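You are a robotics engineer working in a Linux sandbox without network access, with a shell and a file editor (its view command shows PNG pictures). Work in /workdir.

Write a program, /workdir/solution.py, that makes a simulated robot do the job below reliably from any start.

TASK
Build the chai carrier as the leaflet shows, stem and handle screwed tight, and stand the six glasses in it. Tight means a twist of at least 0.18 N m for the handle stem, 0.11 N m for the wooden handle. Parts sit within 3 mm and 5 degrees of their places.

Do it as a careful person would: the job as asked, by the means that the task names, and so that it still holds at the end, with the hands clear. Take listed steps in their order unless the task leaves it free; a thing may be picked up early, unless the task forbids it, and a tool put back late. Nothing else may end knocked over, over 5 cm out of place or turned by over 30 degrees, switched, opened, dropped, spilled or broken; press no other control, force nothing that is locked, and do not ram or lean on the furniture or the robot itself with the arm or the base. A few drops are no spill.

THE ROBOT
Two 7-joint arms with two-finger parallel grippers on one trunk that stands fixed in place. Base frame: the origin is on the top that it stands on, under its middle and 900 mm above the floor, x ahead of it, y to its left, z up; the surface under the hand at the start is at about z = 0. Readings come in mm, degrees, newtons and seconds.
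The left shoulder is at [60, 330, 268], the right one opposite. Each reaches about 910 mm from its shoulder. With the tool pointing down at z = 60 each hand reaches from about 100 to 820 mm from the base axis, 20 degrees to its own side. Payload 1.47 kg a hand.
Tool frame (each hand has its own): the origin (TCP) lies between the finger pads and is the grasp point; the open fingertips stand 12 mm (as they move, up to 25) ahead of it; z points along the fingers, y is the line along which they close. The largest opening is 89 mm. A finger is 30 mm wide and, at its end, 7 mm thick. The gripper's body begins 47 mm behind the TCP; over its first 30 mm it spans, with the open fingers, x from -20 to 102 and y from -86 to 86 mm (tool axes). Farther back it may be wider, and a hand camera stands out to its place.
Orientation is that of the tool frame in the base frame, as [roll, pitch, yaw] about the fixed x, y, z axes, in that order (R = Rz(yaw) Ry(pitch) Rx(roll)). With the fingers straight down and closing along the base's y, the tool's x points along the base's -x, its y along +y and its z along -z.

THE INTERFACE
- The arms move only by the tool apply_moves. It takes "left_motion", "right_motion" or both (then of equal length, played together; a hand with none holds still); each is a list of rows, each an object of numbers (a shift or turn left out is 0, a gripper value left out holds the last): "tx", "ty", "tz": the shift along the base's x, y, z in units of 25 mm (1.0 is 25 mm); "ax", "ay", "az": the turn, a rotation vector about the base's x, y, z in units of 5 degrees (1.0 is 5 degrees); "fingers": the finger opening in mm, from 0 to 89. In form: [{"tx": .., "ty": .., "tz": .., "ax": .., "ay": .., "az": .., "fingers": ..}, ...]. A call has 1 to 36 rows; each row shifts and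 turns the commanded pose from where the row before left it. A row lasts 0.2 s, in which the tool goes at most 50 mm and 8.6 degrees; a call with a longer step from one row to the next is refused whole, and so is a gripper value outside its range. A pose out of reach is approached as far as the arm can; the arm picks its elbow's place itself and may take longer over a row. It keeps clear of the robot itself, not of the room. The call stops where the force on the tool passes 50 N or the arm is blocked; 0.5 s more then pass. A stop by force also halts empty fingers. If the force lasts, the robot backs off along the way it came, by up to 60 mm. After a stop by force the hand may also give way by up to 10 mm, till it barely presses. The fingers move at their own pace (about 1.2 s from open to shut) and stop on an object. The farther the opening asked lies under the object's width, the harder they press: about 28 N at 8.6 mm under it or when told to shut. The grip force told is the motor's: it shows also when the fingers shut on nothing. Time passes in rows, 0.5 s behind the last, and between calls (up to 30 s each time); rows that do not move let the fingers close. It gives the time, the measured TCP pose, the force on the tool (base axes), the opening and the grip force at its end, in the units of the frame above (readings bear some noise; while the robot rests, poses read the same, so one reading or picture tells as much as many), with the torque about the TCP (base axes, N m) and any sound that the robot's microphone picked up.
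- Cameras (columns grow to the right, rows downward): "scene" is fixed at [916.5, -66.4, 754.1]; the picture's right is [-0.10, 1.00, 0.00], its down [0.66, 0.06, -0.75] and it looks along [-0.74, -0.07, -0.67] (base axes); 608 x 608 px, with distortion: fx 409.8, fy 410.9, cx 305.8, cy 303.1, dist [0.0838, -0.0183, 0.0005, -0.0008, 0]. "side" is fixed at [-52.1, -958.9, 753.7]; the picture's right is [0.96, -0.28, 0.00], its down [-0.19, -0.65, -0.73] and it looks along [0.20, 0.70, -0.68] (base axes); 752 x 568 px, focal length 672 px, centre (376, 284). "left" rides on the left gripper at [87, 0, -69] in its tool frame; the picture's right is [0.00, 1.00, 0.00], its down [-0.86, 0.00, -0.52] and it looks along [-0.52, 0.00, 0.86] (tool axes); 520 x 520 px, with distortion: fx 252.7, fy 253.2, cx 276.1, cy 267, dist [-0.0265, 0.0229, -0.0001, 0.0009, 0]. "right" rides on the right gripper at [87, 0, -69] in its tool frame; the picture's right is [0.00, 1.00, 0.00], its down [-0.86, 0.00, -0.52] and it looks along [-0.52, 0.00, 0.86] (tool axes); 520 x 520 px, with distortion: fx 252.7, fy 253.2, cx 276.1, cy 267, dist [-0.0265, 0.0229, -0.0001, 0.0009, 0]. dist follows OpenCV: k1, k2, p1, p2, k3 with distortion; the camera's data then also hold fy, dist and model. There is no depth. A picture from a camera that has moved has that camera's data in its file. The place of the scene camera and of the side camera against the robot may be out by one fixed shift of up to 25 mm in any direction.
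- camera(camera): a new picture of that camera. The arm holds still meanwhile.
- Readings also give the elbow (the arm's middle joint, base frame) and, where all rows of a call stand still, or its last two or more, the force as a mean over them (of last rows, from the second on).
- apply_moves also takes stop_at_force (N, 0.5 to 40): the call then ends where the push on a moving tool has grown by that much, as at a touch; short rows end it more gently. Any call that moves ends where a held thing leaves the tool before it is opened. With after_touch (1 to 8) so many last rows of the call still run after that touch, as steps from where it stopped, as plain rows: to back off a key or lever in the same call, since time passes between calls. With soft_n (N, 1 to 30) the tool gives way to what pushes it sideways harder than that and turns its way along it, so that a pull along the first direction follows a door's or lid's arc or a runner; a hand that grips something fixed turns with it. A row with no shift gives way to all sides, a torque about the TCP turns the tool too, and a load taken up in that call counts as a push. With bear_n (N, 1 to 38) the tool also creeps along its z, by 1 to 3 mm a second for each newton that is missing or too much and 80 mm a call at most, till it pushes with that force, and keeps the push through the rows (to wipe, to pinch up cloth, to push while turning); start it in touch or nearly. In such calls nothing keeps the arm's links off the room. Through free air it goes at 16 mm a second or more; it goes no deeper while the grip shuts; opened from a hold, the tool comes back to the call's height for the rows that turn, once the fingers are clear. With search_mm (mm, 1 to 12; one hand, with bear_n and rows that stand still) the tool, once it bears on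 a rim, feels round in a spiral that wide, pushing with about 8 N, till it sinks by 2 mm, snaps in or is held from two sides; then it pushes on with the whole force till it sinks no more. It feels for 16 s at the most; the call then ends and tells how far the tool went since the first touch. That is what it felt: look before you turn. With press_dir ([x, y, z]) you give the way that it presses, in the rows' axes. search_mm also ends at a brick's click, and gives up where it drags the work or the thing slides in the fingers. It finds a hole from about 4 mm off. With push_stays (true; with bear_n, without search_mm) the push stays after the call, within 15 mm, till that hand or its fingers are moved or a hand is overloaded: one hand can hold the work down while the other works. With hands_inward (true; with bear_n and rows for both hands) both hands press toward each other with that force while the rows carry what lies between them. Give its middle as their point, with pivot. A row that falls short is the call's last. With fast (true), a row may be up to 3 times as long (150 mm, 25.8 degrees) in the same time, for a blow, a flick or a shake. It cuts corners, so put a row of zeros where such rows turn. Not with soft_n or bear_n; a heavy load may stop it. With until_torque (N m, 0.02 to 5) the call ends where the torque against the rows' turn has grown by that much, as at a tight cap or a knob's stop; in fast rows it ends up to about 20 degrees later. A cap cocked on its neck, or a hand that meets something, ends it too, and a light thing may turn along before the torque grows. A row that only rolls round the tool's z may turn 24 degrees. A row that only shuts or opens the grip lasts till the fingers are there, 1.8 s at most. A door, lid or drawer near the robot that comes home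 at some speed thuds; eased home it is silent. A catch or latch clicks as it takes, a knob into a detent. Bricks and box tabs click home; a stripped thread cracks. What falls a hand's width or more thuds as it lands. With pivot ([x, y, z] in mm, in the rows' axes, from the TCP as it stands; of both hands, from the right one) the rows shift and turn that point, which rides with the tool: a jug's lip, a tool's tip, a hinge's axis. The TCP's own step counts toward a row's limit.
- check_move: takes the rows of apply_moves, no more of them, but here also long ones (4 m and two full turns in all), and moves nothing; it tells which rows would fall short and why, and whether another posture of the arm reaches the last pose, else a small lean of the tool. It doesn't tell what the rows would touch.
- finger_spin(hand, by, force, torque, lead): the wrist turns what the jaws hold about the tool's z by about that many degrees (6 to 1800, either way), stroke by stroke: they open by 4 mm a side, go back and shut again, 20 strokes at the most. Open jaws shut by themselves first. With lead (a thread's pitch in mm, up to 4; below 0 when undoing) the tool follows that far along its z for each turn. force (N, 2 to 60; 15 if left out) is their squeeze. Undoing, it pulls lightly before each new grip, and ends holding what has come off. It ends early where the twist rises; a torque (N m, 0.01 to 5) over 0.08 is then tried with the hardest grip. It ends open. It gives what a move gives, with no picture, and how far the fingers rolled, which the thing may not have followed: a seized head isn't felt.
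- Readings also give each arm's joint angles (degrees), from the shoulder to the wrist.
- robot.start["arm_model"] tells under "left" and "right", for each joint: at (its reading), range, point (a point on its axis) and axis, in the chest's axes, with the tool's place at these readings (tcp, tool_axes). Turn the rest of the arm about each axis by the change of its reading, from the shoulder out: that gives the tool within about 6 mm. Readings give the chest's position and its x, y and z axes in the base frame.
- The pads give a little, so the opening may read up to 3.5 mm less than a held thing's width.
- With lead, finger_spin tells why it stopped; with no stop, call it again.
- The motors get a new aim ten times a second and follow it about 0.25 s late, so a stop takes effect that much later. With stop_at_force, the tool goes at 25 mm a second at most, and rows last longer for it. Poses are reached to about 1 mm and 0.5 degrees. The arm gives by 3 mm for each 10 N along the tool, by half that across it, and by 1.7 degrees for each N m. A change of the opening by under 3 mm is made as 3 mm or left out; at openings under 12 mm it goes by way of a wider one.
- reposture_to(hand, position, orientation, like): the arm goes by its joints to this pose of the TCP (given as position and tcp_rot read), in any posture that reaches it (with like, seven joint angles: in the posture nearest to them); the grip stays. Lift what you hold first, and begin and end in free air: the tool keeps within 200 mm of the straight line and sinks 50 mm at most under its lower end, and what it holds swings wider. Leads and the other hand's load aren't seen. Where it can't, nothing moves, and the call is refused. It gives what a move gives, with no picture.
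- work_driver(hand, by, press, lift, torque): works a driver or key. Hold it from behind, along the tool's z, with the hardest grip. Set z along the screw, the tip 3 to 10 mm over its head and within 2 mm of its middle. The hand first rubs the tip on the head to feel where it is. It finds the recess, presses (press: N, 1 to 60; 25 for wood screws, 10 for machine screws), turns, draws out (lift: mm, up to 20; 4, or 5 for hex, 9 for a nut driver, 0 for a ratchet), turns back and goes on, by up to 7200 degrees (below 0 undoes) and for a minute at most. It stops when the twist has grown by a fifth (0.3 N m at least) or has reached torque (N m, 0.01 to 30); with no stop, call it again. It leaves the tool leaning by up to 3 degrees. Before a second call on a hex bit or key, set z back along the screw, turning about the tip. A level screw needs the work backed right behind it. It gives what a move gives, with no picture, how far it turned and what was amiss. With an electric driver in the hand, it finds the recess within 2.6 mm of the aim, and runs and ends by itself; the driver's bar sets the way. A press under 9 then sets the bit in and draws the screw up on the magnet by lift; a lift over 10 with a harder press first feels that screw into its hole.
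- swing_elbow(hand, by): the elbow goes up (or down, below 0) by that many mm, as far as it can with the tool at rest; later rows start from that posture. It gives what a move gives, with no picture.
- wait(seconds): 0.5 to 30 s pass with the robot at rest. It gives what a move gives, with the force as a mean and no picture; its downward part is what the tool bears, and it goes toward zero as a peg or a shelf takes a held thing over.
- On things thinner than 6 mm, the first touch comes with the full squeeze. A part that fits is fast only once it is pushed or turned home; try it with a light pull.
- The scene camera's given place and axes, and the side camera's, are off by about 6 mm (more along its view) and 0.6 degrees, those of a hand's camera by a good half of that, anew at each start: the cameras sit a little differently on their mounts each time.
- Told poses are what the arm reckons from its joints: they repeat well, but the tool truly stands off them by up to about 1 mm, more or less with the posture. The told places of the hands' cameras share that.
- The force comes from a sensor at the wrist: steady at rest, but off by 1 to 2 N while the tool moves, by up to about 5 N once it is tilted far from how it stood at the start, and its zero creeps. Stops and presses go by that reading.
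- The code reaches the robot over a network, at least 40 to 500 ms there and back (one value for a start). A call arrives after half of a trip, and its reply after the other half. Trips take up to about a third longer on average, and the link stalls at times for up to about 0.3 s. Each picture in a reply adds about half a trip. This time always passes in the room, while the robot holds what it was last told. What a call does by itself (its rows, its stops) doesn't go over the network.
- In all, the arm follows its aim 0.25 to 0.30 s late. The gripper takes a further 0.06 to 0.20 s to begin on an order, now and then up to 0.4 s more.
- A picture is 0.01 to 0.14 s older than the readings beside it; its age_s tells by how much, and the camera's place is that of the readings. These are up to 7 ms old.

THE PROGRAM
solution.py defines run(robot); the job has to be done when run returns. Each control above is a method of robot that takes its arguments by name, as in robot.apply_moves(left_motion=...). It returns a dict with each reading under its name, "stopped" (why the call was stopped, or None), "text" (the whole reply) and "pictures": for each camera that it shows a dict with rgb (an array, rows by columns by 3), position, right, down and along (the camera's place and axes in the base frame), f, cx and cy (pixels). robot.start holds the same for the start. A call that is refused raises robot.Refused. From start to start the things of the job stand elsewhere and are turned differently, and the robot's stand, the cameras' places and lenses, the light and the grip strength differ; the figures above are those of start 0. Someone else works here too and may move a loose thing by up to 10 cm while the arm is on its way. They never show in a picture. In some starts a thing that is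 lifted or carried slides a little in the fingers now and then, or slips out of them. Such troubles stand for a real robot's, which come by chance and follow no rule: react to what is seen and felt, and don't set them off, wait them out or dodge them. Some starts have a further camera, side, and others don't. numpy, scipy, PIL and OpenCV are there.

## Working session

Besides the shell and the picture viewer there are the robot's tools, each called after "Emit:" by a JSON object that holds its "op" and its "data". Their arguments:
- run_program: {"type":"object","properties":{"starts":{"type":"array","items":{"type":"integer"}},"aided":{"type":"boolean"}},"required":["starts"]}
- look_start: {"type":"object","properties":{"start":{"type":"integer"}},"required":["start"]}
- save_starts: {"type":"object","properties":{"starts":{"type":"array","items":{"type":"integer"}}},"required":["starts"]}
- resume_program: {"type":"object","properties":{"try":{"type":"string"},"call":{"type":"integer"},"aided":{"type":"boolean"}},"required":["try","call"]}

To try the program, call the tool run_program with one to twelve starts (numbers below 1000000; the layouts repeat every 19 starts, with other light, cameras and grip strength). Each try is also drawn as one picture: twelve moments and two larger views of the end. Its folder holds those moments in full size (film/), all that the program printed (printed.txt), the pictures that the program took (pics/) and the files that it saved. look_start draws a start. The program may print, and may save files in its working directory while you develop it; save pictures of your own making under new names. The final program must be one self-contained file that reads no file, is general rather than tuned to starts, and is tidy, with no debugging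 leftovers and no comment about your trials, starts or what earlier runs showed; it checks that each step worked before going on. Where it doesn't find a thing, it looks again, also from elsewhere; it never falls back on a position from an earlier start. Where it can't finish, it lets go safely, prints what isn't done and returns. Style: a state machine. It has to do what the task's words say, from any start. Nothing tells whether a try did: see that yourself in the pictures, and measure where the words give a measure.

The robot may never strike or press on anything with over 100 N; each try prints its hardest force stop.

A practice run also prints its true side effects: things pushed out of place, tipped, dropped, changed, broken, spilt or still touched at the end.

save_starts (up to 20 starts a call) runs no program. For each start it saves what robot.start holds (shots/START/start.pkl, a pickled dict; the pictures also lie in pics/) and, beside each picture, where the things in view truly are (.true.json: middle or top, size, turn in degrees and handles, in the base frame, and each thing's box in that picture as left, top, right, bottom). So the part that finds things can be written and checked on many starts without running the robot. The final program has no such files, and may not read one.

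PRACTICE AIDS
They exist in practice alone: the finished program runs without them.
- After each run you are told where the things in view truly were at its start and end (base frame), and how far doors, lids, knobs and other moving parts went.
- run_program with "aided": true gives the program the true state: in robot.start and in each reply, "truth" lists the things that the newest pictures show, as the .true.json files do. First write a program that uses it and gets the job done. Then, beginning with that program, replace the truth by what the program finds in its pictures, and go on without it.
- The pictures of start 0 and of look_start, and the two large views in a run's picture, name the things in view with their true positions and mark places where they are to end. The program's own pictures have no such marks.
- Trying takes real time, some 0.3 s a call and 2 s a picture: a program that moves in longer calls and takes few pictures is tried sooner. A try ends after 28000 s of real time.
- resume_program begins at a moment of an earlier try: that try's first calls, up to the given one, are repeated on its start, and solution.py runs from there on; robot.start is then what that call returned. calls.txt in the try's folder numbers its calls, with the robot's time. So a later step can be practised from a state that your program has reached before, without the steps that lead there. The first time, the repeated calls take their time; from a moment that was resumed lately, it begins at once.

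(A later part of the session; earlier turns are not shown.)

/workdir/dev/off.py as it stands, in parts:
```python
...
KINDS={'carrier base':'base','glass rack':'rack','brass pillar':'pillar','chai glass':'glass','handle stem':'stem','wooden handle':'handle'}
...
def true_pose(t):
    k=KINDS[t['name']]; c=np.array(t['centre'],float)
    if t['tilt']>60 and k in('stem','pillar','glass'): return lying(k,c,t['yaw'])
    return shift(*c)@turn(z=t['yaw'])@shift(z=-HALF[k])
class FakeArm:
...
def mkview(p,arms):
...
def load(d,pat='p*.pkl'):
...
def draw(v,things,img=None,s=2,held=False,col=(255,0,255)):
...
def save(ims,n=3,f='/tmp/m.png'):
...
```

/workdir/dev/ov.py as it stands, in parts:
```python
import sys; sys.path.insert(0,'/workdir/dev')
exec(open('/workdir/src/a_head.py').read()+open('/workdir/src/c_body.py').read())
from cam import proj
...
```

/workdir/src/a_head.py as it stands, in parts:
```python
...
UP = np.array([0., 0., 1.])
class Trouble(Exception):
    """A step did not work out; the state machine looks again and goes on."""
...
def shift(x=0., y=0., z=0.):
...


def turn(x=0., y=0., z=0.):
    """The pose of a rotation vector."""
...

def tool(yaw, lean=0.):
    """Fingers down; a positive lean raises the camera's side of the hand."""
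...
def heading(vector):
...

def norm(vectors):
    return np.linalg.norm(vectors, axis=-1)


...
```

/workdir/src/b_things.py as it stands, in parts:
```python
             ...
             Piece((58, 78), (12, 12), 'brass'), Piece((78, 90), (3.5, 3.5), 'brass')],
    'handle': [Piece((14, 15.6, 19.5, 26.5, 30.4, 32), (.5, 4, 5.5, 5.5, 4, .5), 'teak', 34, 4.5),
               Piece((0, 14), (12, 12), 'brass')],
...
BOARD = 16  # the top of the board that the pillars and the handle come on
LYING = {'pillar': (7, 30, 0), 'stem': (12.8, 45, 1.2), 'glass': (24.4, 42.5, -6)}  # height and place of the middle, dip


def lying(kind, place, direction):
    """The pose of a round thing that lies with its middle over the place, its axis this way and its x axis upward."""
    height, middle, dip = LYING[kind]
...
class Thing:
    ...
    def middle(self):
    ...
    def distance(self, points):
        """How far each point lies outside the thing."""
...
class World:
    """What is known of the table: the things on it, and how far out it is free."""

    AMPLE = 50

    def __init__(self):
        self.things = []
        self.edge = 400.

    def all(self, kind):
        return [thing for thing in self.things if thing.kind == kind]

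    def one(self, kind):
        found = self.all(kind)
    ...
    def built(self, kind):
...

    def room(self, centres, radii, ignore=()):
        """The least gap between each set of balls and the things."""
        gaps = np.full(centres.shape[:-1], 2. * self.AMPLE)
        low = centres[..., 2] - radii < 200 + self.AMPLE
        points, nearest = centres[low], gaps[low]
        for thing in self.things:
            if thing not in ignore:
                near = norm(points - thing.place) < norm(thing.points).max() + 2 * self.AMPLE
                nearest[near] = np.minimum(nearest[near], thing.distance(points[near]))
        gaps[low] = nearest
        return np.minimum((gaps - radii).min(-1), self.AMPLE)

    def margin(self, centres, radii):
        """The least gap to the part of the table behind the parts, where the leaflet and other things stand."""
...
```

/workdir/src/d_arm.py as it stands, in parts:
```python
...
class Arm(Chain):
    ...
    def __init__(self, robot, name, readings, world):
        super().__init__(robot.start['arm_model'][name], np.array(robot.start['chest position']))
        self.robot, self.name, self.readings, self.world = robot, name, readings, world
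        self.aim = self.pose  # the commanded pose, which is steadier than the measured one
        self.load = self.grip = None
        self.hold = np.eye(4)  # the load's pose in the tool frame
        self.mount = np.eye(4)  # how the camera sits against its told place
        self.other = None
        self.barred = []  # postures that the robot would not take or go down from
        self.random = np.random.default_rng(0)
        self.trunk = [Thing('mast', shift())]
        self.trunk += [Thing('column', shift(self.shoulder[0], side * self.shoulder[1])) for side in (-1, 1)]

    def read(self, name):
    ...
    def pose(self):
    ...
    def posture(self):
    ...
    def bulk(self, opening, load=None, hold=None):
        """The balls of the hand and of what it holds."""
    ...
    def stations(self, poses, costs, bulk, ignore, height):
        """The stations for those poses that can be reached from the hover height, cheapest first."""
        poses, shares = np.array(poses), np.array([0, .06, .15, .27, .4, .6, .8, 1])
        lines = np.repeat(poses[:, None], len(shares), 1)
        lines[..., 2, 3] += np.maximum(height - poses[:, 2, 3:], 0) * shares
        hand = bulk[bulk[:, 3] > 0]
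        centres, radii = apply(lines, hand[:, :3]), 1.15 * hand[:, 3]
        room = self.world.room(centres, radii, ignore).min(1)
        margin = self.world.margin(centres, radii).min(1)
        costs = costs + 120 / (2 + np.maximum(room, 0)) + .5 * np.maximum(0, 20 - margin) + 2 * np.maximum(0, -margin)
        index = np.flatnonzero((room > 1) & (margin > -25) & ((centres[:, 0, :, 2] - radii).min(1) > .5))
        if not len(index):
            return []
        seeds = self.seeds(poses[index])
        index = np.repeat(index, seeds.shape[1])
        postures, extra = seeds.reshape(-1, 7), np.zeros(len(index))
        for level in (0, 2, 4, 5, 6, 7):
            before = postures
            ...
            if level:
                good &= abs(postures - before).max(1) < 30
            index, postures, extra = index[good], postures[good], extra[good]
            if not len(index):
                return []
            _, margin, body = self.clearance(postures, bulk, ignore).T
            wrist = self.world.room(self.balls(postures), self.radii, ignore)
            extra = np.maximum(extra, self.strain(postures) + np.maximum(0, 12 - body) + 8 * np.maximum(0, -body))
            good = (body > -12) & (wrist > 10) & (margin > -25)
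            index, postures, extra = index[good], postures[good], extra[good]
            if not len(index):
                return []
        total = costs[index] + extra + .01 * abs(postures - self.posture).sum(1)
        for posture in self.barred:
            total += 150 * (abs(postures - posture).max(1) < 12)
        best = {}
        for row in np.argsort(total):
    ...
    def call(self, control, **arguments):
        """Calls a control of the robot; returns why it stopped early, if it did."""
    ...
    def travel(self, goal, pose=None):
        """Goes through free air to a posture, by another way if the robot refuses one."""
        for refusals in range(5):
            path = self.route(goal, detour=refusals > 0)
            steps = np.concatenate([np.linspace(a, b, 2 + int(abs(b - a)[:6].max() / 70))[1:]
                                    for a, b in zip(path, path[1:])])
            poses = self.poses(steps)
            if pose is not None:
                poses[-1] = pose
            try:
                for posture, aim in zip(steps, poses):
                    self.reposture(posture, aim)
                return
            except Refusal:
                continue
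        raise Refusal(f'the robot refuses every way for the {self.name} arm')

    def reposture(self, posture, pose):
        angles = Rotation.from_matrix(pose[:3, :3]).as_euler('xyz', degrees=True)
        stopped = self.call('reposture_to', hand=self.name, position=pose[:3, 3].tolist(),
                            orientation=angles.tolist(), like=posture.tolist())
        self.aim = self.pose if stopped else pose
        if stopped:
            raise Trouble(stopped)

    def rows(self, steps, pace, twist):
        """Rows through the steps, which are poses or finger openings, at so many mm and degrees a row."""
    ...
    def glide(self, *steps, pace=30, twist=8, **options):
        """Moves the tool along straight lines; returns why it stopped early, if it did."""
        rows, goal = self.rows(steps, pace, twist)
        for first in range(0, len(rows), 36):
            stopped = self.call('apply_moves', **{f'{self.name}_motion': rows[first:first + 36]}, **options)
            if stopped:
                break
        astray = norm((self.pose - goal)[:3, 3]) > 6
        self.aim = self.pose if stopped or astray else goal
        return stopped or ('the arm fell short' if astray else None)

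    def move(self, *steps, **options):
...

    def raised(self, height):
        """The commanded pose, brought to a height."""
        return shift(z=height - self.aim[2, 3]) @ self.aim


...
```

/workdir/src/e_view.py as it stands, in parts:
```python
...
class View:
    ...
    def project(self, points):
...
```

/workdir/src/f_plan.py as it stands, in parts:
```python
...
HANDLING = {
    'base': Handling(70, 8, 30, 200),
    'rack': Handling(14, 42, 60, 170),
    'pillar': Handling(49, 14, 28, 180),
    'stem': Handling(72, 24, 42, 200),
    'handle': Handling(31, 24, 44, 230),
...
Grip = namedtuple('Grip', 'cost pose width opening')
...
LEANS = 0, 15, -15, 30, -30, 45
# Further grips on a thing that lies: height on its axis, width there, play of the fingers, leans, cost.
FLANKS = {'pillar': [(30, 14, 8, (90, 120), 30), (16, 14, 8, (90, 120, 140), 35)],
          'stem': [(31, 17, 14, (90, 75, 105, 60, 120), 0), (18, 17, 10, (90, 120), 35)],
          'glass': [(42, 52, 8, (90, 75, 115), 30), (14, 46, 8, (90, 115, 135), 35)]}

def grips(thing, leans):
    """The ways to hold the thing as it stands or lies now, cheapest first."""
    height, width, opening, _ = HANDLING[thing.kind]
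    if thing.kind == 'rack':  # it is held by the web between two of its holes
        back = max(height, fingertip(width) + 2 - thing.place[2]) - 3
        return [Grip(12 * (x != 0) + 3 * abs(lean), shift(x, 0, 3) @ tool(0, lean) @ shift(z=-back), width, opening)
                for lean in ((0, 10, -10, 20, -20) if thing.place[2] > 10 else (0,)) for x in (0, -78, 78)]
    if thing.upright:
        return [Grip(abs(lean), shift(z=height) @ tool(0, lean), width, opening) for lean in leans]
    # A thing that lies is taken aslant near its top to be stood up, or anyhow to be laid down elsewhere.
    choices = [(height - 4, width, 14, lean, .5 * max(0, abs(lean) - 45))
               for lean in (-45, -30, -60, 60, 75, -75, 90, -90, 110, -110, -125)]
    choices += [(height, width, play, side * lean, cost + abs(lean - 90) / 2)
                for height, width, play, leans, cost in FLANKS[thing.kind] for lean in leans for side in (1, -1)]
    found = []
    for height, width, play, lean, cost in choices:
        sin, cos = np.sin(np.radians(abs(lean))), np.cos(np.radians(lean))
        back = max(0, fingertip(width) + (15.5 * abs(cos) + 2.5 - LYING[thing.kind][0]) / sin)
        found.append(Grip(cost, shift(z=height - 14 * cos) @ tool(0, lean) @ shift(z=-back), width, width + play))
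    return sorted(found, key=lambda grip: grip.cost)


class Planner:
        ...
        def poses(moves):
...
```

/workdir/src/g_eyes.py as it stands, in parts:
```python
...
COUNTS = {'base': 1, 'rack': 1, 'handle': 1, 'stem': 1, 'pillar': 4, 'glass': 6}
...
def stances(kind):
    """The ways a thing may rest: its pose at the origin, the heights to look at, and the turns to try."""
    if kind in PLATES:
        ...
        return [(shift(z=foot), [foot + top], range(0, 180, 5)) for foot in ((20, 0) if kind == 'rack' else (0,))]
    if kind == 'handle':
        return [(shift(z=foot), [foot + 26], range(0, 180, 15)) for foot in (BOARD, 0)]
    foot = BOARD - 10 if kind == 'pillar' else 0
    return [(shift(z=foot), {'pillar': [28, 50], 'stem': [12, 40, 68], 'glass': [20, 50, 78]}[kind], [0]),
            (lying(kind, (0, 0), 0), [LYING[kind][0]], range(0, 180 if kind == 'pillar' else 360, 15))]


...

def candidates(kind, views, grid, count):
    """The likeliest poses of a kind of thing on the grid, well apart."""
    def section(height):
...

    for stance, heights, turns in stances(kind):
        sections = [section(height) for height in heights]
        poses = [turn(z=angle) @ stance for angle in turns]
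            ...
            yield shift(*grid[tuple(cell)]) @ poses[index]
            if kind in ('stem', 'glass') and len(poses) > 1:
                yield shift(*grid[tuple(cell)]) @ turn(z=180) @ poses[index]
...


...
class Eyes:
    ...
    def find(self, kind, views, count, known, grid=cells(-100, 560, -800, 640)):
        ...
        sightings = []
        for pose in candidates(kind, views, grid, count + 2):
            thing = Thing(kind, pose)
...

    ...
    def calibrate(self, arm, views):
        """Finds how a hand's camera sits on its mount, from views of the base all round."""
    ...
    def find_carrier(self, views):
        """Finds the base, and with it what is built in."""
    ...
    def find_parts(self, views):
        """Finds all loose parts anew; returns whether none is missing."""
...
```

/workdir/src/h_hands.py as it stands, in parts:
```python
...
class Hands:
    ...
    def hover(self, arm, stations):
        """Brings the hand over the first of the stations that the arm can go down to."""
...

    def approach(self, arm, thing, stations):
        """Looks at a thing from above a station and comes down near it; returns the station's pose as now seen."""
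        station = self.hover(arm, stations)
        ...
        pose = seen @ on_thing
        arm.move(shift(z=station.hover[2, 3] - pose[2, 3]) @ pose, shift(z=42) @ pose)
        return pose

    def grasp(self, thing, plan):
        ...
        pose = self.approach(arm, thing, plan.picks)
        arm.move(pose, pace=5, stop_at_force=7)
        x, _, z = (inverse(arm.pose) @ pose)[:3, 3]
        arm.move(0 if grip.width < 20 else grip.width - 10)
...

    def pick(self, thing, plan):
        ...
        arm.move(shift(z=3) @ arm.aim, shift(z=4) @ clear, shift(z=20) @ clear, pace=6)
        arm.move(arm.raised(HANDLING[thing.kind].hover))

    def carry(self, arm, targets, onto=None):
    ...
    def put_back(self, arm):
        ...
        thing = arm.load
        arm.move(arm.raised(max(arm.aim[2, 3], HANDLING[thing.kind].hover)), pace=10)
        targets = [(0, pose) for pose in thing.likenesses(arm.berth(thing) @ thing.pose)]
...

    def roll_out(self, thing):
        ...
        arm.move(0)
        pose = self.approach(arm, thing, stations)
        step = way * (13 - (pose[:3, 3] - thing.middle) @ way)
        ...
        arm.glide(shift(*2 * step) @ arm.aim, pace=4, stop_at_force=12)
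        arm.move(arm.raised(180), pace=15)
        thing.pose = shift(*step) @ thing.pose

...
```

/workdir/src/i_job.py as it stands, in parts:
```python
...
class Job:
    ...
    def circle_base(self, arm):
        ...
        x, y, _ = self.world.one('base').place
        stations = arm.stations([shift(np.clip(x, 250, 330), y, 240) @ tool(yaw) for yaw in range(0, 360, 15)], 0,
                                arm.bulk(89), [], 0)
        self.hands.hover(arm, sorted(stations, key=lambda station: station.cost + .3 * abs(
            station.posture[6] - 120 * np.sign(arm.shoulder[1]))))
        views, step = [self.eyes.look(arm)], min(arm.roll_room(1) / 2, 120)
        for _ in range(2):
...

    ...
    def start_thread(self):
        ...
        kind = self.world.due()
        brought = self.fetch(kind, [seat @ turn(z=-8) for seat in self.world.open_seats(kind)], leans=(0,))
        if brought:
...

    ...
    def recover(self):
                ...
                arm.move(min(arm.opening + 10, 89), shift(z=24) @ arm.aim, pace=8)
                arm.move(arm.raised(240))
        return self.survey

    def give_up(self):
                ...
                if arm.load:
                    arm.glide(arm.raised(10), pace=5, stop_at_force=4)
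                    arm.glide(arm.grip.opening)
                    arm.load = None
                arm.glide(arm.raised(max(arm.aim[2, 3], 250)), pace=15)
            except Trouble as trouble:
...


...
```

View /tmp/m.png

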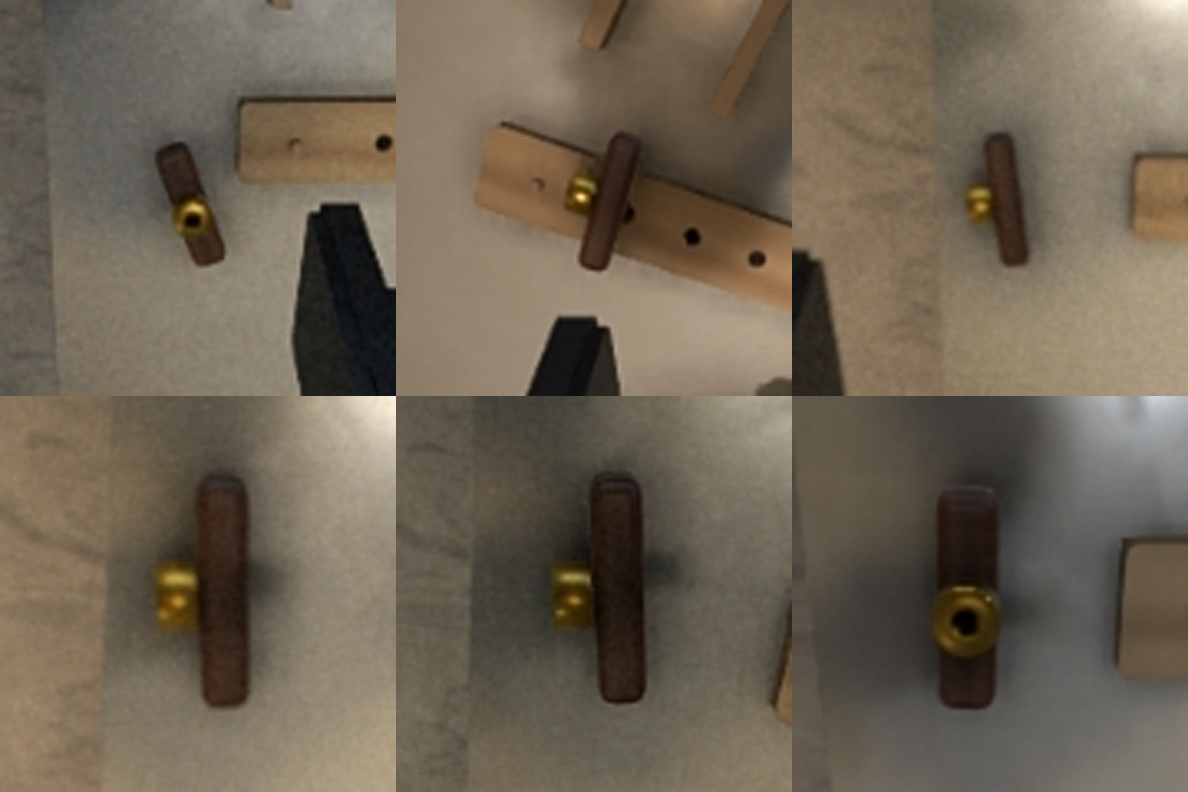

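```bash
cd /workdir && rm -rf dev/src_031 && cp -r src dev/src_031 && cat > /tmp/ed.py <<'EOF'
import sys
def sub(f,a,b):
    p='/workdir/src/'+f; s=open(p).read()
    assert s.count(a)==1,(f,s.count(a),a[:60]); open(p,'w').write(s.replace(a,b))
EOF
cat > /tmp/e1.py <<'EOF'
exec(open('/tmp/ed.py').read())
# euler
sub('a_head.py','''def norm(vectors):''','''def roll_pitch_yaw(pose):
    yaw = heading(pose[:, 0])
    rest = turn(z=-yaw) @ pose
    return np.array([heading((rest[1, 1], -rest[1, 2])), heading((rest[0, 0], -rest[2, 0])), yaw])


def norm(vectors):''')
sub('d_arm.py','''        angles = Rotation.from_matrix(pose[:3, :3]).as_euler('xyz', degrees=True)
        stopped = self.call('reposture_to', hand=self.name, position=pose[:3, 3].tolist(),
                            orientation=angles.tolist(), like=posture.tolist())''','''        stopped = self.call('reposture_to', hand=self.name, position=pose[:3, 3].tolist(),
                            orientation=roll_pitch_yaw(pose).tolist(), like=posture.tolist())''')
sub('d_arm.py','''            steps = np.concatenate([np.linspace(a, b, 2 + int(abs(b - a)[:6].max() / 70))[1:]
                                    for a, b in zip(path, path[1:])])''','''            steps = np.concatenate([np.linspace(a, b, 2 + int(abs(b - a)[:7 if self.load else 6].max() / 70))[1:]
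                                    for a, b in zip(path, path[1:])])''')
# handle
sub('b_things.py',"'teak', 34, 4.5),","'teak', 4.5, 34),")
sub('b_things.py',"""LYING = {'pillar': (7, 30, 0), 'stem': (12.8, 45, 1.2), 'glass': (24.4, 42.5, -6)}  # height and place of the middle, dip


def lying(kind, place, direction):
    \"\"\"The pose of a round thing that lies with its middle over the place, its axis this way and its x axis upward.\"\"\"""",
"""# For a thing on its side: how high its middle lies, where that is on its axis, and how far the axis dips.
LYING = {'pillar': (7, 30, 0), 'stem': (12.8, 45, 1.2), 'glass': (24.4, 42.5, -6), 'handle': (10.8, 23, 3)}


def lying(kind, place, direction):
    \"\"\"The pose of a thing that lies with its middle over the place, its axis this way and its x axis upward.\"\"\"""")
sub('b_things.py','''    AMPLE = 50
''','''    AMPLE = 50
    OVER_ALL = 340  # a TCP height that clears all that stands on the table
''')
sub('b_things.py','''    def room(self, centres, radii, ignore=()):''','''    def ground(self, places):
        """Places on the table, raised onto the board where that stands."""
        inside = np.any([board.distance(places + UP) < 0 for board in self.all('board')], 0)
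        return places + BOARD * UP * inside[..., None]

    def beyond(self, poses):
        """How far poses lie out among the other things, where only a part that has rolled away can be."""
        return np.maximum(poses[..., 0, 3] - self.edge, 0)

    def room(self, centres, radii, ignore=()):''')
sub('d_arm.py','''        lines = np.repeat(poses[:, None], len(shares), 1)
        lines[..., 2, 3] += np.maximum(height - poses[:, 2, 3:], 0) * shares
''','''        lines, beyond = np.repeat(poses[:, None], len(shares), 1), self.world.beyond(poses)
        lines[..., 2, 3] += np.outer(np.maximum(np.where(beyond, World.OVER_ALL, height) - poses[:, 2, 3], 0), shares)
''')
sub('d_arm.py','''margin = self.world.margin(centres, radii).min(1)
''','''margin = self.world.margin(centres, radii).min(1) + beyond
''')
sub('d_arm.py','(wrist > 10) & (margin > -25)','(wrist > 10) & (margin + beyond[index] > -25)')
sub('d_arm.py','''        rows, goal = self.rows(steps, pace, twist)
''','''        rows, goal = self.rows(steps, pace, twist)
        if self.world.beyond(goal):
            options = options or {'stop_at_force': 5}
''')
sub('d_arm.py','''    def raised(self, height):
        """The commanded pose, brought to a height."""
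        return shift(z=height - self.aim[2, 3]) @ self.aim
''','''    def rise(self, height, **options):
        """Goes straight up to at least this height, and out from among the other things."""
        height = World.OVER_ALL if self.world.beyond(self.aim) else height
        if height > self.aim[2, 3]:
            self.move(shift(z=height - self.aim[2, 3]) @ self.aim, **options)
''')
sub('d_arm.py',"# postures that the robot would not take or go down from","# postures that the hand did not get to or down from")
sub('f_plan.py',"""          'glass': [(42, 52, 8, (90, 75, 115), 30), (14, 46, 8, (90, 115, 135), 35)]}""",
"""          'glass': [(42, 52, 8, (90, 75, 115), 30), (14, 46, 8, (90, 115, 135), 35)],
          'handle': [(18.5, 80, 9, (30, 150), 0), (23.5, 80, 9, (60, 90), 5), (9, 80, 9, (120,), 50)]}""")
sub('f_plan.py',"# Further grips on a thing that lies: height","# Further grips on a toppled thing: height")
sub('f_plan.py',"""        return [Grip(abs(lean), shift(z=height) @ tool(0, lean), width, opening) for lean in leans]
    # A thing that lies is taken aslant near its top to be stood up, or anyhow to be laid down elsewhere.
    choices = [(height - 4, width, 14, lean, .5 * max(0, abs(lean) - 45))
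               for lean in (-45, -30, -60, 60, 75, -75, 90, -90, 110, -110, -125)]
    choices += [(height, width, play, side * lean, cost + abs(lean - 90) / 2)
                for height, width, play, leans, cost in FLANKS[thing.kind] for lean in leans for side in (1, -1)]""",
"""        return [Grip(abs(lean), shift(z=height) @ tool(90 * bar, lean), width, opening) for lean in leans]
    # A thing that lies is taken aslant near its top to be stood up, or anyhow to be laid down elsewhere.
    choices = [(height - 4, width, 14, lean, .5 * max(0, abs(lean) - 45))
               for lean in (-45, -30, -60, 60, 75, -75, 90, -90, 110, -110, -125) if not bar]
    choices += [(height, width, play, side * lean, cost + abs(lean - leans[0]) / 2)
                for height, width, play, leans, cost in FLANKS[thing.kind] for lean in leans for side in (-1, 1)]""")
sub('f_plan.py',"""    if thing.upright:
        return [Grip(abs""","""    bar = thing.kind == 'handle'  # it is held across its bar while it stands, else from end to end
    if thing.upright:
        return [Grip(abs""")
sub('g_eyes.py','''    """The ways a thing may rest: its pose at the origin, the heights to look at, and the turns to try."""''',
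'''    """The ways a thing may rest, first as it comes: its pose at the origin, heights to look at, turns to try."""''')
sub('g_eyes.py','''    if kind == 'handle':
        return [(shift(z=foot), [foot + 26], range(0, 180, 15)) for foot in (BOARD, 0)]
    foot = BOARD - 10 if kind == 'pillar' else 0
    return [(shift(z=foot), {'pillar': [28, 50], 'stem': [12, 40, 68], 'glass': [20, 50, 78]}[kind], [0]),
            (lying(kind, (0, 0), 0), [LYING[kind][0]], range(0, 180 if kind == 'pillar' else 360, 15))]
''','''    on_side = lying(kind, (0, 0), 0), [LYING[kind][0]], range(0, 180 if kind == 'pillar' else 360, 15)
    if kind == 'handle':
        level = (shift(z=BOARD), BOARD + 26), (shift(), 26), (shift(z=32) @ turn(y=180), 12)
        return [(pose, [height], range(0, 180, 15)) for pose, height in level] + [on_side]
    foot = BOARD - 10 if kind == 'pillar' else 0
    return [(shift(z=foot), {'pillar': [28, 50], 'stem': [12, 40, 68], 'glass': [20, 50, 78]}[kind], [0]), on_side]
''')
sub('g_eyes.py','''def candidates(kind, views, grid, count):
    """The likeliest poses of a kind of thing on the grid, well apart."""''','''def candidates(kind, views, ground, count):
    """The likeliest poses of a kind of thing on a grid of places, well apart."""''')
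sub('g_eyes.py','''    for stance, heights, turns in stances(kind):
        sections''','''    for number, (stance, heights, turns) in enumerate(stances(kind)):
        grid = ground * (1, 1, number > 0)
        sections''')
sub('g_eyes.py',"if kind in ('stem', 'glass') and len(poses) > 1:","if turns[-1] > 180:")
sub('g_eyes.py',"candidates(kind, views, grid, count + 2)","candidates(kind, views, self.world.ground(grid), count + 2)")
sub('h_hands.py','''    def approach(self, arm, thing, stations):
        """Looks at a thing from above a station and comes down near it; returns the station's pose as now seen."""''',
'''    def approach(self, arm, thing, stations, short=0):
        """Looks at a thing from above a station and comes down, or so far short; returns that pose as now seen."""''')
sub('h_hands.py','''        arm.move(shift(z=station.hover[2, 3] - pose[2, 3]) @ pose, shift(z=42) @ pose)
        return pose
''','''        if (arm.glide(shift(z=station.hover[2, 3] - pose[2, 3]) @ pose, shift(z=42) @ pose)
                or arm.glide(shift(z=short) @ pose, pace=5, stop_at_force=7)):
            arm.barred.append(station.posture)
            raise Trouble(f'the hand is stopped on its way down to the {thing.kind}')
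        return pose
''')
sub('h_hands.py','''        arm.move(pose, pace=5, stop_at_force=7)
''','')
sub('h_hands.py','''pace=6)
        arm.move(arm.raised(HANDLING[thing.kind].hover))''','''pace=6)
        arm.rise(HANDLING[thing.kind].hover)''')
sub('h_hands.py','''pace=8)
        arm.move(arm.raised(HANDLING[thing.kind].hover))''','''pace=8)
        arm.rise(HANDLING[thing.kind].hover)''')
sub('h_hands.py',"arm.move(arm.raised(max(arm.aim[2, 3], HANDLING[thing.kind].hover)), pace=10)","arm.rise(HANDLING[thing.kind].hover, pace=10)")
sub('h_hands.py',"pose = self.approach(arm, thing, stations)","pose = self.approach(arm, thing, stations, short=12)")
sub('h_hands.py',"arm.move(arm.raised(180), pace=15)","arm.rise(180, pace=15)")
sub('i_job.py','''        stations = arm.stations([shift(np.clip(x, 250, 330), y, 240) @ tool(yaw) for yaw in range(0, 360, 15)], 0,
                                arm.bulk(89), [], 0)
        self.hands.hover(arm, sorted(stations, key=lambda station: station.cost + .3 * abs(
            station.posture[6] - 120 * np.sign(arm.shoulder[1]))))
''','''        over = shift(np.clip(x, 250, 330), np.clip(y, arm.shoulder[1] - 510, arm.shoulder[1] + 510), 240)
        stations = arm.stations([over @ tool(yaw) for yaw in range(0, 360, 15)], 0, arm.bulk(89), [], 0)
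        wound = 120 * np.sign(arm.shoulder[1])
        self.hands.hover(arm, sorted(stations, key=lambda station: station.cost + .3 * abs(station.posture[6] - wound)))
''')
sub('i_job.py',"seat @ turn(z=-8)","seat @ turn(z=82)")
sub('i_job.py','''                arm.move(arm.raised(240))
''','''            arm.rise(240)
''')
sub('i_job.py',"arm.glide(arm.raised(10), pace=5, stop_at_force=4)","arm.glide(shift(z=10 - arm.aim[2, 3]) @ arm.aim, pace=5, stop_at_force=4)")
sub('i_job.py',"arm.glide(arm.raised(max(arm.aim[2, 3], 250)), pace=15)","arm.rise(250, pace=15)")
EOF
python /tmp/e1.py && sed -i "s/    if t\['tilt'\]>60 and k in('stem','pillar','glass'): return lying(k,c,t\['yaw'\])/&\n    if k=='handle': return shift(*c)@turn(z=t['yaw']+90)@shift(z=-16)/" dev/off.py && ./build.sh && grep -n "raised" solution.py; cat dev/v7.py
```

```text
1646 solution.py
210:        """Places on the table, raised onto the board where that stands."""
exec(open('/workdir/dev/off.py').read())
ALL={}
_fit=fit
for d in sorted(glob.glob('runs/02[01]_*'))[int(sys.argv[1])::2]:
    ps=[p for p in load(d) if p['tag'] in('survey','calib')]; arms={n:FakeArm(n) for n in('right','left')}
    arms['right'].trunk=[Thing('mast',shift())]+[Thing('column',shift(60,s*330)) for s in(-1,1)]
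    t0=time.time(); vs=[mkview(p,arms) for p in ps]; w=World(); e=Eyes(None,w,list(arms.values()))
    T={(t.kind,tuple(t.middle.round())):t for v in vs for t in v.truth}.values()
    e.find_carrier(vs[:3])
    for a in arms.values(): e.calibrate(a,vs)
    S=[]
    def fit(*a,**k): s=_fit(*a,**k); S.append((a[0].kind,Thing(a[0].kind,s.pose),s)); return s
    ok=e.find_parts(vs); fit=_fit
    err={}
    for t in w.things:
        if t.kind in COUNTS:
            u=min([u for u in T if u.kind==t.kind],key=lambda u:norm(u.middle-t.middle)); err[t.kind]=max(err.get(t.kind,0),norm(u.middle-t.middle))
            if t.kind=='stem': err['dir']=np.degrees(np.arccos(np.clip(t.pose[:,2]@u.pose[:,2],-1,1)))
            if t.upright!=u.upright: print('STANCE',t.kind)
    good={};bad={}
    for k,t,s in S:
        hit=any(u.kind==k and norm(u.middle-t.middle)<4 and u.pose[:,2]@t.pose[:,2]>.9 for u in T)
        if hit: good[k]=min(good.get(k,1),s.score)
        elif s.seen>.6 and not collides(t,[u for u in w.things if u.kind==k]): bad[k]=max(bad.get(k,0),s.score)
    print(d[-7:],ok,'edge %.0f'%w.edge,' '.join('%s %.1f'%kv for kv in err.items()),'|',' '.join('%s %.2f/%.2f'%(k[:3],good[k],bad.get(k,0)) for k in good),'%.1fs'%(time.time()-t0))
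```

```bash
cd /workdir && cat > dev/sv.py <<'EOF'
# replays the surveys of logged runs: sv.py 'GLOB' [max per run]
exec(open('/workdir/dev/off.py').read())
_fit=fit; OLD=lambda d:os.path.basename(d)<'032'
for d in sorted(glob.glob('/workdir/runs/'+sys.argv[1])):
    fs=sorted(glob.glob(d+'/p*.pkl')); groups=[]; cur=[]
    for f in fs:
        if 'sweep' in f or 'circle' in f:
            cur.append(f)
            if sum('sweep' in x for x in cur)==6: groups.append(cur); cur=[]
        else: cur=[]
    seen=set()
    for g in groups:
        ps=[pickle.load(open(f,'rb')) for f in g]; arms={n:FakeArm(n) for n in('right','left')}
        arms['right'].trunk=[Thing('mast',shift())]+[Thing('column',shift(60,s*330)) for s in(-1,1)]
        nxt=[f for f in fs if f>g[-1]][:1]; last=ps[-1]
        for p in ps: arms[p['arm']].mount=p['mount']
        w=World()
        for k,pose,seat in last['world']:
            t=Thing(k,pose); t.seat=seat; t.tight=True
            if k=='handle' and OLD(d): t.pose=pose@turn(z=90)
            w.things.append(t)
        if not w.all('base') or w.built('handle'): continue
        vs=[mkview(p,arms) for p in ps]; e=Eyes(None,w,list(arms.values())); t0=time.time()
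        T={(KINDS[t['name']],tuple(t['centre'])):t for p in ps for t in p['truth'] or [] if t['name'] in KINDS}
        key=tuple(sorted(T))
        if key in seen: continue
        seen.add(key)
        if len(g)>6:
            for a in arms.values(): e.calibrate(a,vs)
        e.find_carrier(vs); S=[]
        def fit(*a,**k): s=_fit(*a,**k); S.append((Thing(a[0].kind,s.pose),s)); return s
        ok=e.find_parts(vs); fit=_fit; out=[]
        for t in w.things:
            if t.kind in COUNTS and t.seat is None:
                m=min([norm(t.middle-u['centre']) for (k,_),u in T.items() if k==t.kind]+[999])
                if m>4.5: out.append('%s%s miss %.0f'%(t.kind,t.middle.round(),m))
        st=lambda t:'UsD'[int(t.pose[2,2]<.5)+int(t.pose[2,2]<-.5)]+'%.0f'%t.middle[2]
        best={}
        for t,s in S:
            if t.kind=='handle' and s.seen>.6: best[st(t)]=max(best.get(st(t),0),s.score)
        h=[u['tilt'] for (k,_),u in T.items() if k=='handle']
        print(d[-12:],g[0][-14:-10] if 'sweep' in g[0] else '',ok,'tilt',h,' '.join('%s:%.2f'%kv for kv in sorted(best.items(),key=lambda kv:-kv[1])[:3]),out,'%.0fs'%(time.time()-t0),flush=True)
EOF
export OMP_NUM_THREADS=1 OPENBLAS_NUM_THREADS=1; (python dev/sv.py '031_start1[01]*' > /tmp/a.txt 2>&1 &  python dev/sv.py '031_start1[23]*' > /tmp/b.txt 2>&1; wait); cat /tmp/a.txt /tmp/b.txt | cut -c1-170
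```

```text
031_start108 p000 True tilt [0] U32:0.76 [] 4s
031_start108 p037 True tilt [0] U32:0.76 s27:0.32 D32:0.26 [] 1s
031_start108 p050 True tilt [0] U32:0.77 s27:0.34 D32:0.28 [] 1s
031_start108 p070 True tilt [] D16:0.72 s11:0.60 U16:0.30 ['base[208. -92.  39.] miss 999', 'handle[ 469. -512.   16.] miss 999'] 1s
031_start109 p000 True tilt [0] U32:0.76 U16:0.25 [] 4s
031_start109 p038 True tilt [0] U32:0.75 s27:0.42 D32:0.36 [] 1s
031_start109 p048 True tilt [0] U32:0.74 s27:0.41 D32:0.34 [] 1s
031_start109 p071 True tilt [93] s27:0.77 D32:0.62 U32:0.32 [] 1s
031_start110 p000 True tilt [0] U32:0.71 [] 4s
031_start110 p042 True tilt [0] U32:0.75 s27:0.31 D32:0.27 [] 1s
031_start110 p049 True tilt [0] U32:0.76 s27:0.34 D32:0.27 ['glass[ 50. 191.  42.] miss 27'] 1s
031_start110 p059 True tilt [0] U32:0.74 s27:0.31 D32:0.27 ['glass[ 51. 191.  42.] miss 27'] 1s
031_start110 p104 True tilt [93] s11:0.68 D16:0.60 U16:0.38 [] 1s
031_start111 p000 True tilt [0] U32:0.71 [] 4s
031_start111 p013 True tilt [0] U32:0.75 s27:0.28 D32:0.27 [] 3s
031_start111 p040 True tilt [0] U32:0.77 s27:0.32 D32:0.28 [] 2s
031_start111 p050 True tilt [0] U32:0.76 D16:0.31 s27:0.29 [] 2s
031_start112 p000 False tilt [0]  ['pillar[ 382. -515.    7.] miss 29', 'pillar[ 374. -480.   36.] miss 6'] 3s
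031_start113 p000 True tilt [0] U32:0.69 [] 4s
031_start113 p019 True tilt [0] U32:0.74 D32:0.27 [] 3s
031_start113 p043 True tilt [0] U32:0.74 D32:0.27 [] 2s
031_start113 p059 True tilt [0] U32:0.73 s27:0.28 D32:0.27 [] 2s
031_start117 p000 True tilt [0] U32:0.68 [] 4s
031_start117 p030 True tilt [0] U32:0.72 [] 2s
031_start117 p052 True tilt [0] U32:0.71 s27:0.40 D32:0.38 [] 1s
031_start117 p062 True tilt [0] U32:0.72 s27:0.40 D32:0.38 [] 1s
031_start117 p076 True tilt [0] U32:0.72 s27:0.40 D32:0.39 [] 1s
031_start122 p000 True tilt [0] U32:0.75 U16:0.28 [] 4s
031_start122 p027 True tilt [0] U32:0.75 s27:0.50 D32:0.44 [] 3s
031_start122 p049 True tilt [0] U32:0.78 s27:0.42 D32:0.37 [] 1s
031_start122 p059 True tilt [0] U32:0.78 s27:0.42 D32:0.38 [] 1s
031_start122 p080 True tilt [0] U32:0.78 s27:0.42 D32:0.37 [] 1s
031_start122 p092 True tilt [] D16:0.77 s11:0.60 U16:0.33 ['base[ 272. -186.   39.] miss 999', 'handle[ 427. -640.   16.] miss 999'] 1s
031_start122 p110 True tilt [180] D16:0.78 s11:0.59 U16:0.35 [] 1s
031_start122 p119 True tilt [180] D16:0.79 s11:0.60 U16:0.36 [] 1s
031_start123 p000 True tilt [0] U32:0.70 ['pillar[ 449. -451.    7.] miss 36'] 4s
031_start123 p015 True tilt [0] U32:0.76 D32:0.32 [] 3s
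031_start123 p050 True tilt [0] U32:0.79 s27:0.37 D32:0.31 [] 1s
031_start123 p069 True tilt [0] U32:0.78 s27:0.38 D32:0.32 [] 1s
031_start123 p080 True tilt [0] U32:0.77 s27:0.36 D32:0.31 [] 1s
031_start134 p000 True tilt [0] U32:0.56 ['rack[ 217. -332.   23.] miss 7', 'handle[ 424. -349.   32.] miss 6'] 4s
031_start134 p029 True tilt [0] U32:0.72 [] 3s
031_start134 p045 True tilt [0] U32:0.71 s27:0.28 D32:0.23 [] 1s
031_start134 p052 True tilt [0] U32:0.70 s27:0.27 D32:0.26 [] 1s
031_start134 p076 True tilt [93] s11:0.70 D16:0.58 U16:0.40 [] 1s
031_start134 p083 True tilt [93] s11:0.68 D16:0.54 U16:0.41 [] 1s
031_start134 p090 True tilt [93] s11:0.71 D16:0.57 U16:0.40 [] 1s
031_start134 p097 True tilt [93] s11:0.71 D16:0.58 U16:0.38 [] 1s
031_start134 p104 True tilt [93] s11:0.70 D16:0.55 U16:0.41 [] 1s
```

```bash
cd /workdir && cat > dev/c4.py <<'EOF'
exec(open('/workdir/dev/off.py').read())
d,a,b,kind=sys.argv[1],int(sys.argv[2]),int(sys.argv[3]),sys.argv[4]
ps=load('/workdir/runs/'+d)[a:b]; arms={n:FakeArm(n) for n in('right','left')}
arms['right'].trunk=[Thing('mast',shift())]+[Thing('column',shift(60,s*330)) for s in(-1,1)]
for p in ps: arms[p['arm']].mount=p['mount']
w=World()
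for k,pose,seat in ps[-1]['world']:
    t=Thing(k,pose); t.seat=seat; t.tight=True; w.things.append(t)
vs=[mkview(p,arms) for p in ps]; e=Eyes(None,w,list(arms.values()))
if b-a>6:
    for x in arms.values(): e.calibrate(x,vs); print(x.name,x.mount[:3,3],Rotation.from_matrix(x.mount[:3,:3]).as_rotvec(degrees=True).round(2).tolist())
_fit=fit
def fit(t,*a,**k):
    s=_fit(t,*a,**k)
    if t.kind==kind: print(t.middle,'->',Thing(t.kind,s.pose).middle,'up' if t.upright else 'lying %.0f'%heading(s.pose[:,2]),'%.2f %.2f'%s[1:])
    return s
e.find_parts(vs); fit=_fit
print({tuple(t['centre']) for p in ps for t in p['truth'] if KINDS.get(t['name'])==kind})
c=np.array([eval(sys.argv[5])],float); ims=[]
for v in vs:
    u=v.project(c)[0]
    if (u>20).all() and (u<500).all():
        x,y=np.clip(u.astype(int),66,453); ims.append(draw(v,w.all(kind),s=3)[3*y-198:3*y+198,3*x-198:3*x+198])
save(ims[:6],3)
EOF
python dev/c4.py 031_start123 0 12 pillar '(429,-420,36)'
```

```text
right [0.  0.5 4.7] [-0.31, 0.14, 0.11]
left [-2.9  2.1 -2.4] [0.23, -0.35, 0.06]
[ 141.5 -321.    36. ] -> [ 141.5 -321.    36. ] up 0.00 1.00
[ 144.  -177.1   36. ] -> [ 144.  -177.1   36. ] up 0.00 1.00
[ 377.5 -325.1   36. ] -> [ 377.5 -325.1   36. ] up 0.00 1.00
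[ 380.  -181.2   36. ] -> [ 380.  -181.2   36. ] up 0.00 1.00
[ 432. -380.   36.] -> [ 433.  -380.8   36. ] up 0.60 1.00
[ 432. -420.   36.] -> [ 432.1 -419.5   36. ] up 0.65 1.00
[ 432. -460.   36.] -> [ 432.6 -459.7   36. ] up 0.62 1.00
[ 432. -504.   36.] -> [ 432.5 -499.4   36. ] up 0.63 1.00
[ 448. -448.    7.] -> [ 448.8 -451.3    7. ] lying 117 0.74 1.00
[ 448. -404.    7.] -> [ 447.3 -404.1    7. ] lying 121 0.45 1.00
[ 444. -564.    7.] -> [ 449.2 -565.5    7. ] lying -4 0.24 1.00
{(429.0, -460.0, 36.0), (429.0, -500.0, 36.0), (429.0, -380.0, 36.0), (429.0, -420.0, 36.0)}
```

View /tmp/m.png

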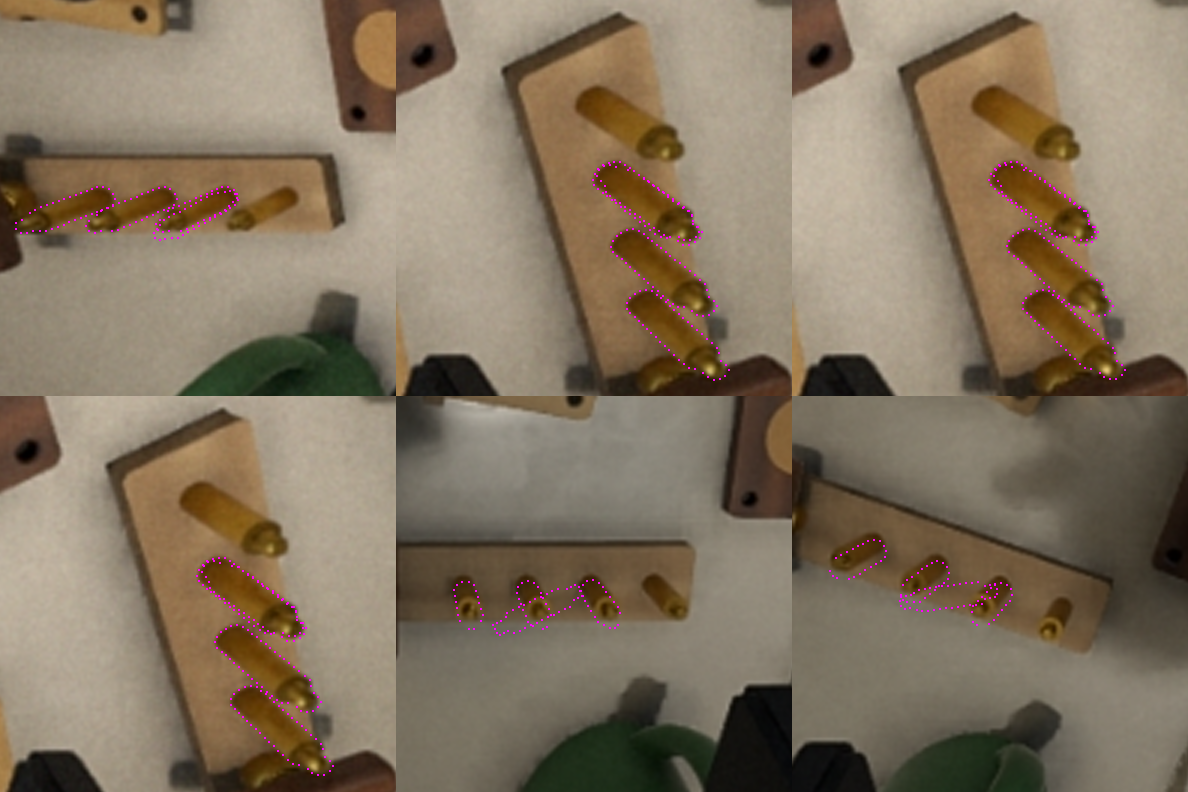

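```bash
cd /workdir && export OMP_NUM_THREADS=1 OPENBLAS_NUM_THREADS=1; python dev/c4.py 031_start134 0 12 rack '(222,-335,23)'; grep -m3 "follow\|parts" runs/031_start134/log.txt | cut -c1-200;  python dev/c4.py 031_start110 49 55 glass '(33,201,24)'
```

```text
right [-0.6  0.7 -1.9] [0.0, -0.26, -0.24]
left [ 5.2 -0.1 -0.4] [0.13, -0.17, 0.02]
[ 220. -332.   23.] -> [ 221.7 -335.    23. ] up 0.69 1.00
[ 224. -256.   23.] -> [ 223.3 -257.    23. ] up 0.38 1.00
[ 220. -408.   23.] -> [ 219.8 -412.8   23. ] up 0.45 1.00
[ 220. -344.    3.] -> [ 219.5 -341.2    3. ] up 0.27 1.00
[ 224. -268.    3.] -> [ 223.4 -267.1    3. ] up 0.17 1.00
[ 216. -416.    3.] -> [ 216.8 -413.6    3. ] up 0.17 1.00
{(222.0, -336.0, 23.0)}
  57.1   follow base[207. -35.  39.] moved [-0.1  0.1] true-est [-1.2  1.8 -0. ] yaw -173.0 est 7.4 tilt 0 score 0.59 seen 1.00
  64.4   parts True base[206. -33.  39.] rack[ 222. -335.   23.] handle[ 428. -352.   32.] stem[111. 147.  13.]_ pillar[ 429. -219.   36.] pillar[ 429. -259.   36.] pillar[ 429. -180.   36.] pillar[ 4
  85.4   follow base[206. -33.  39.] moved [ 1.6 -2.5] true-est [-1.2  2.  -0. ] yaw -173.0 est 7.4 tilt 0 score 0.71 seen 1.00
[316.  232.   42.5] -> [314.5 232.7  42.5] up 0.45 1.00
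[ 56.  188.   42.5] -> [ 50.3 190.8  42.5] up 0.24 0.64
[272.  360.   42.5] -> [272.3 357.5  42.5] up 0.47 1.00
[ 40.  196.   24.4] -> [ 31.7 200.9  24.4] lying 150 0.43 0.60
[ 40.  196.   24.4] -> [ 50.6 189.   24.4] lying -38 0.15 0.87
[272.  364.   24.4] -> [271.7 361.9  24.4] lying 91 0.15 1.00
[272.  364.   24.4] -> [271.8 365.9  24.4] lying -89 0.12 1.00
[316.  228.   24.4] -> [317.4 227.4  24.4] lying 89 0.16 1.00
[316.  228.   24.4] -> [317.3 230.7  24.4] lying -81 0.14 1.00
[320.  272.   24.4] -> [316.2 265.2  24.4] lying -84 0.15 1.00
[320.  272.   24.4] -> [316.9 260.1  24.4] lying 83 0.18 1.00
[ 516.  -748.    24.4] -> [ 518.1 -753.8   24.4] lying 177 0.01 0.60
[ 516.  -748.    24.4] -> [ 523.5 -745.1   24.4] lying 7 0.08 0.65
{(299.0, -108.0, 59.0), (289.0, -32.0, 59.0), (272.0, 357.0, 43.0), (314.0, 233.0, 43.0), (33.0, 201.0, 25.0), (209.0, -119.0, 59.0)}
```

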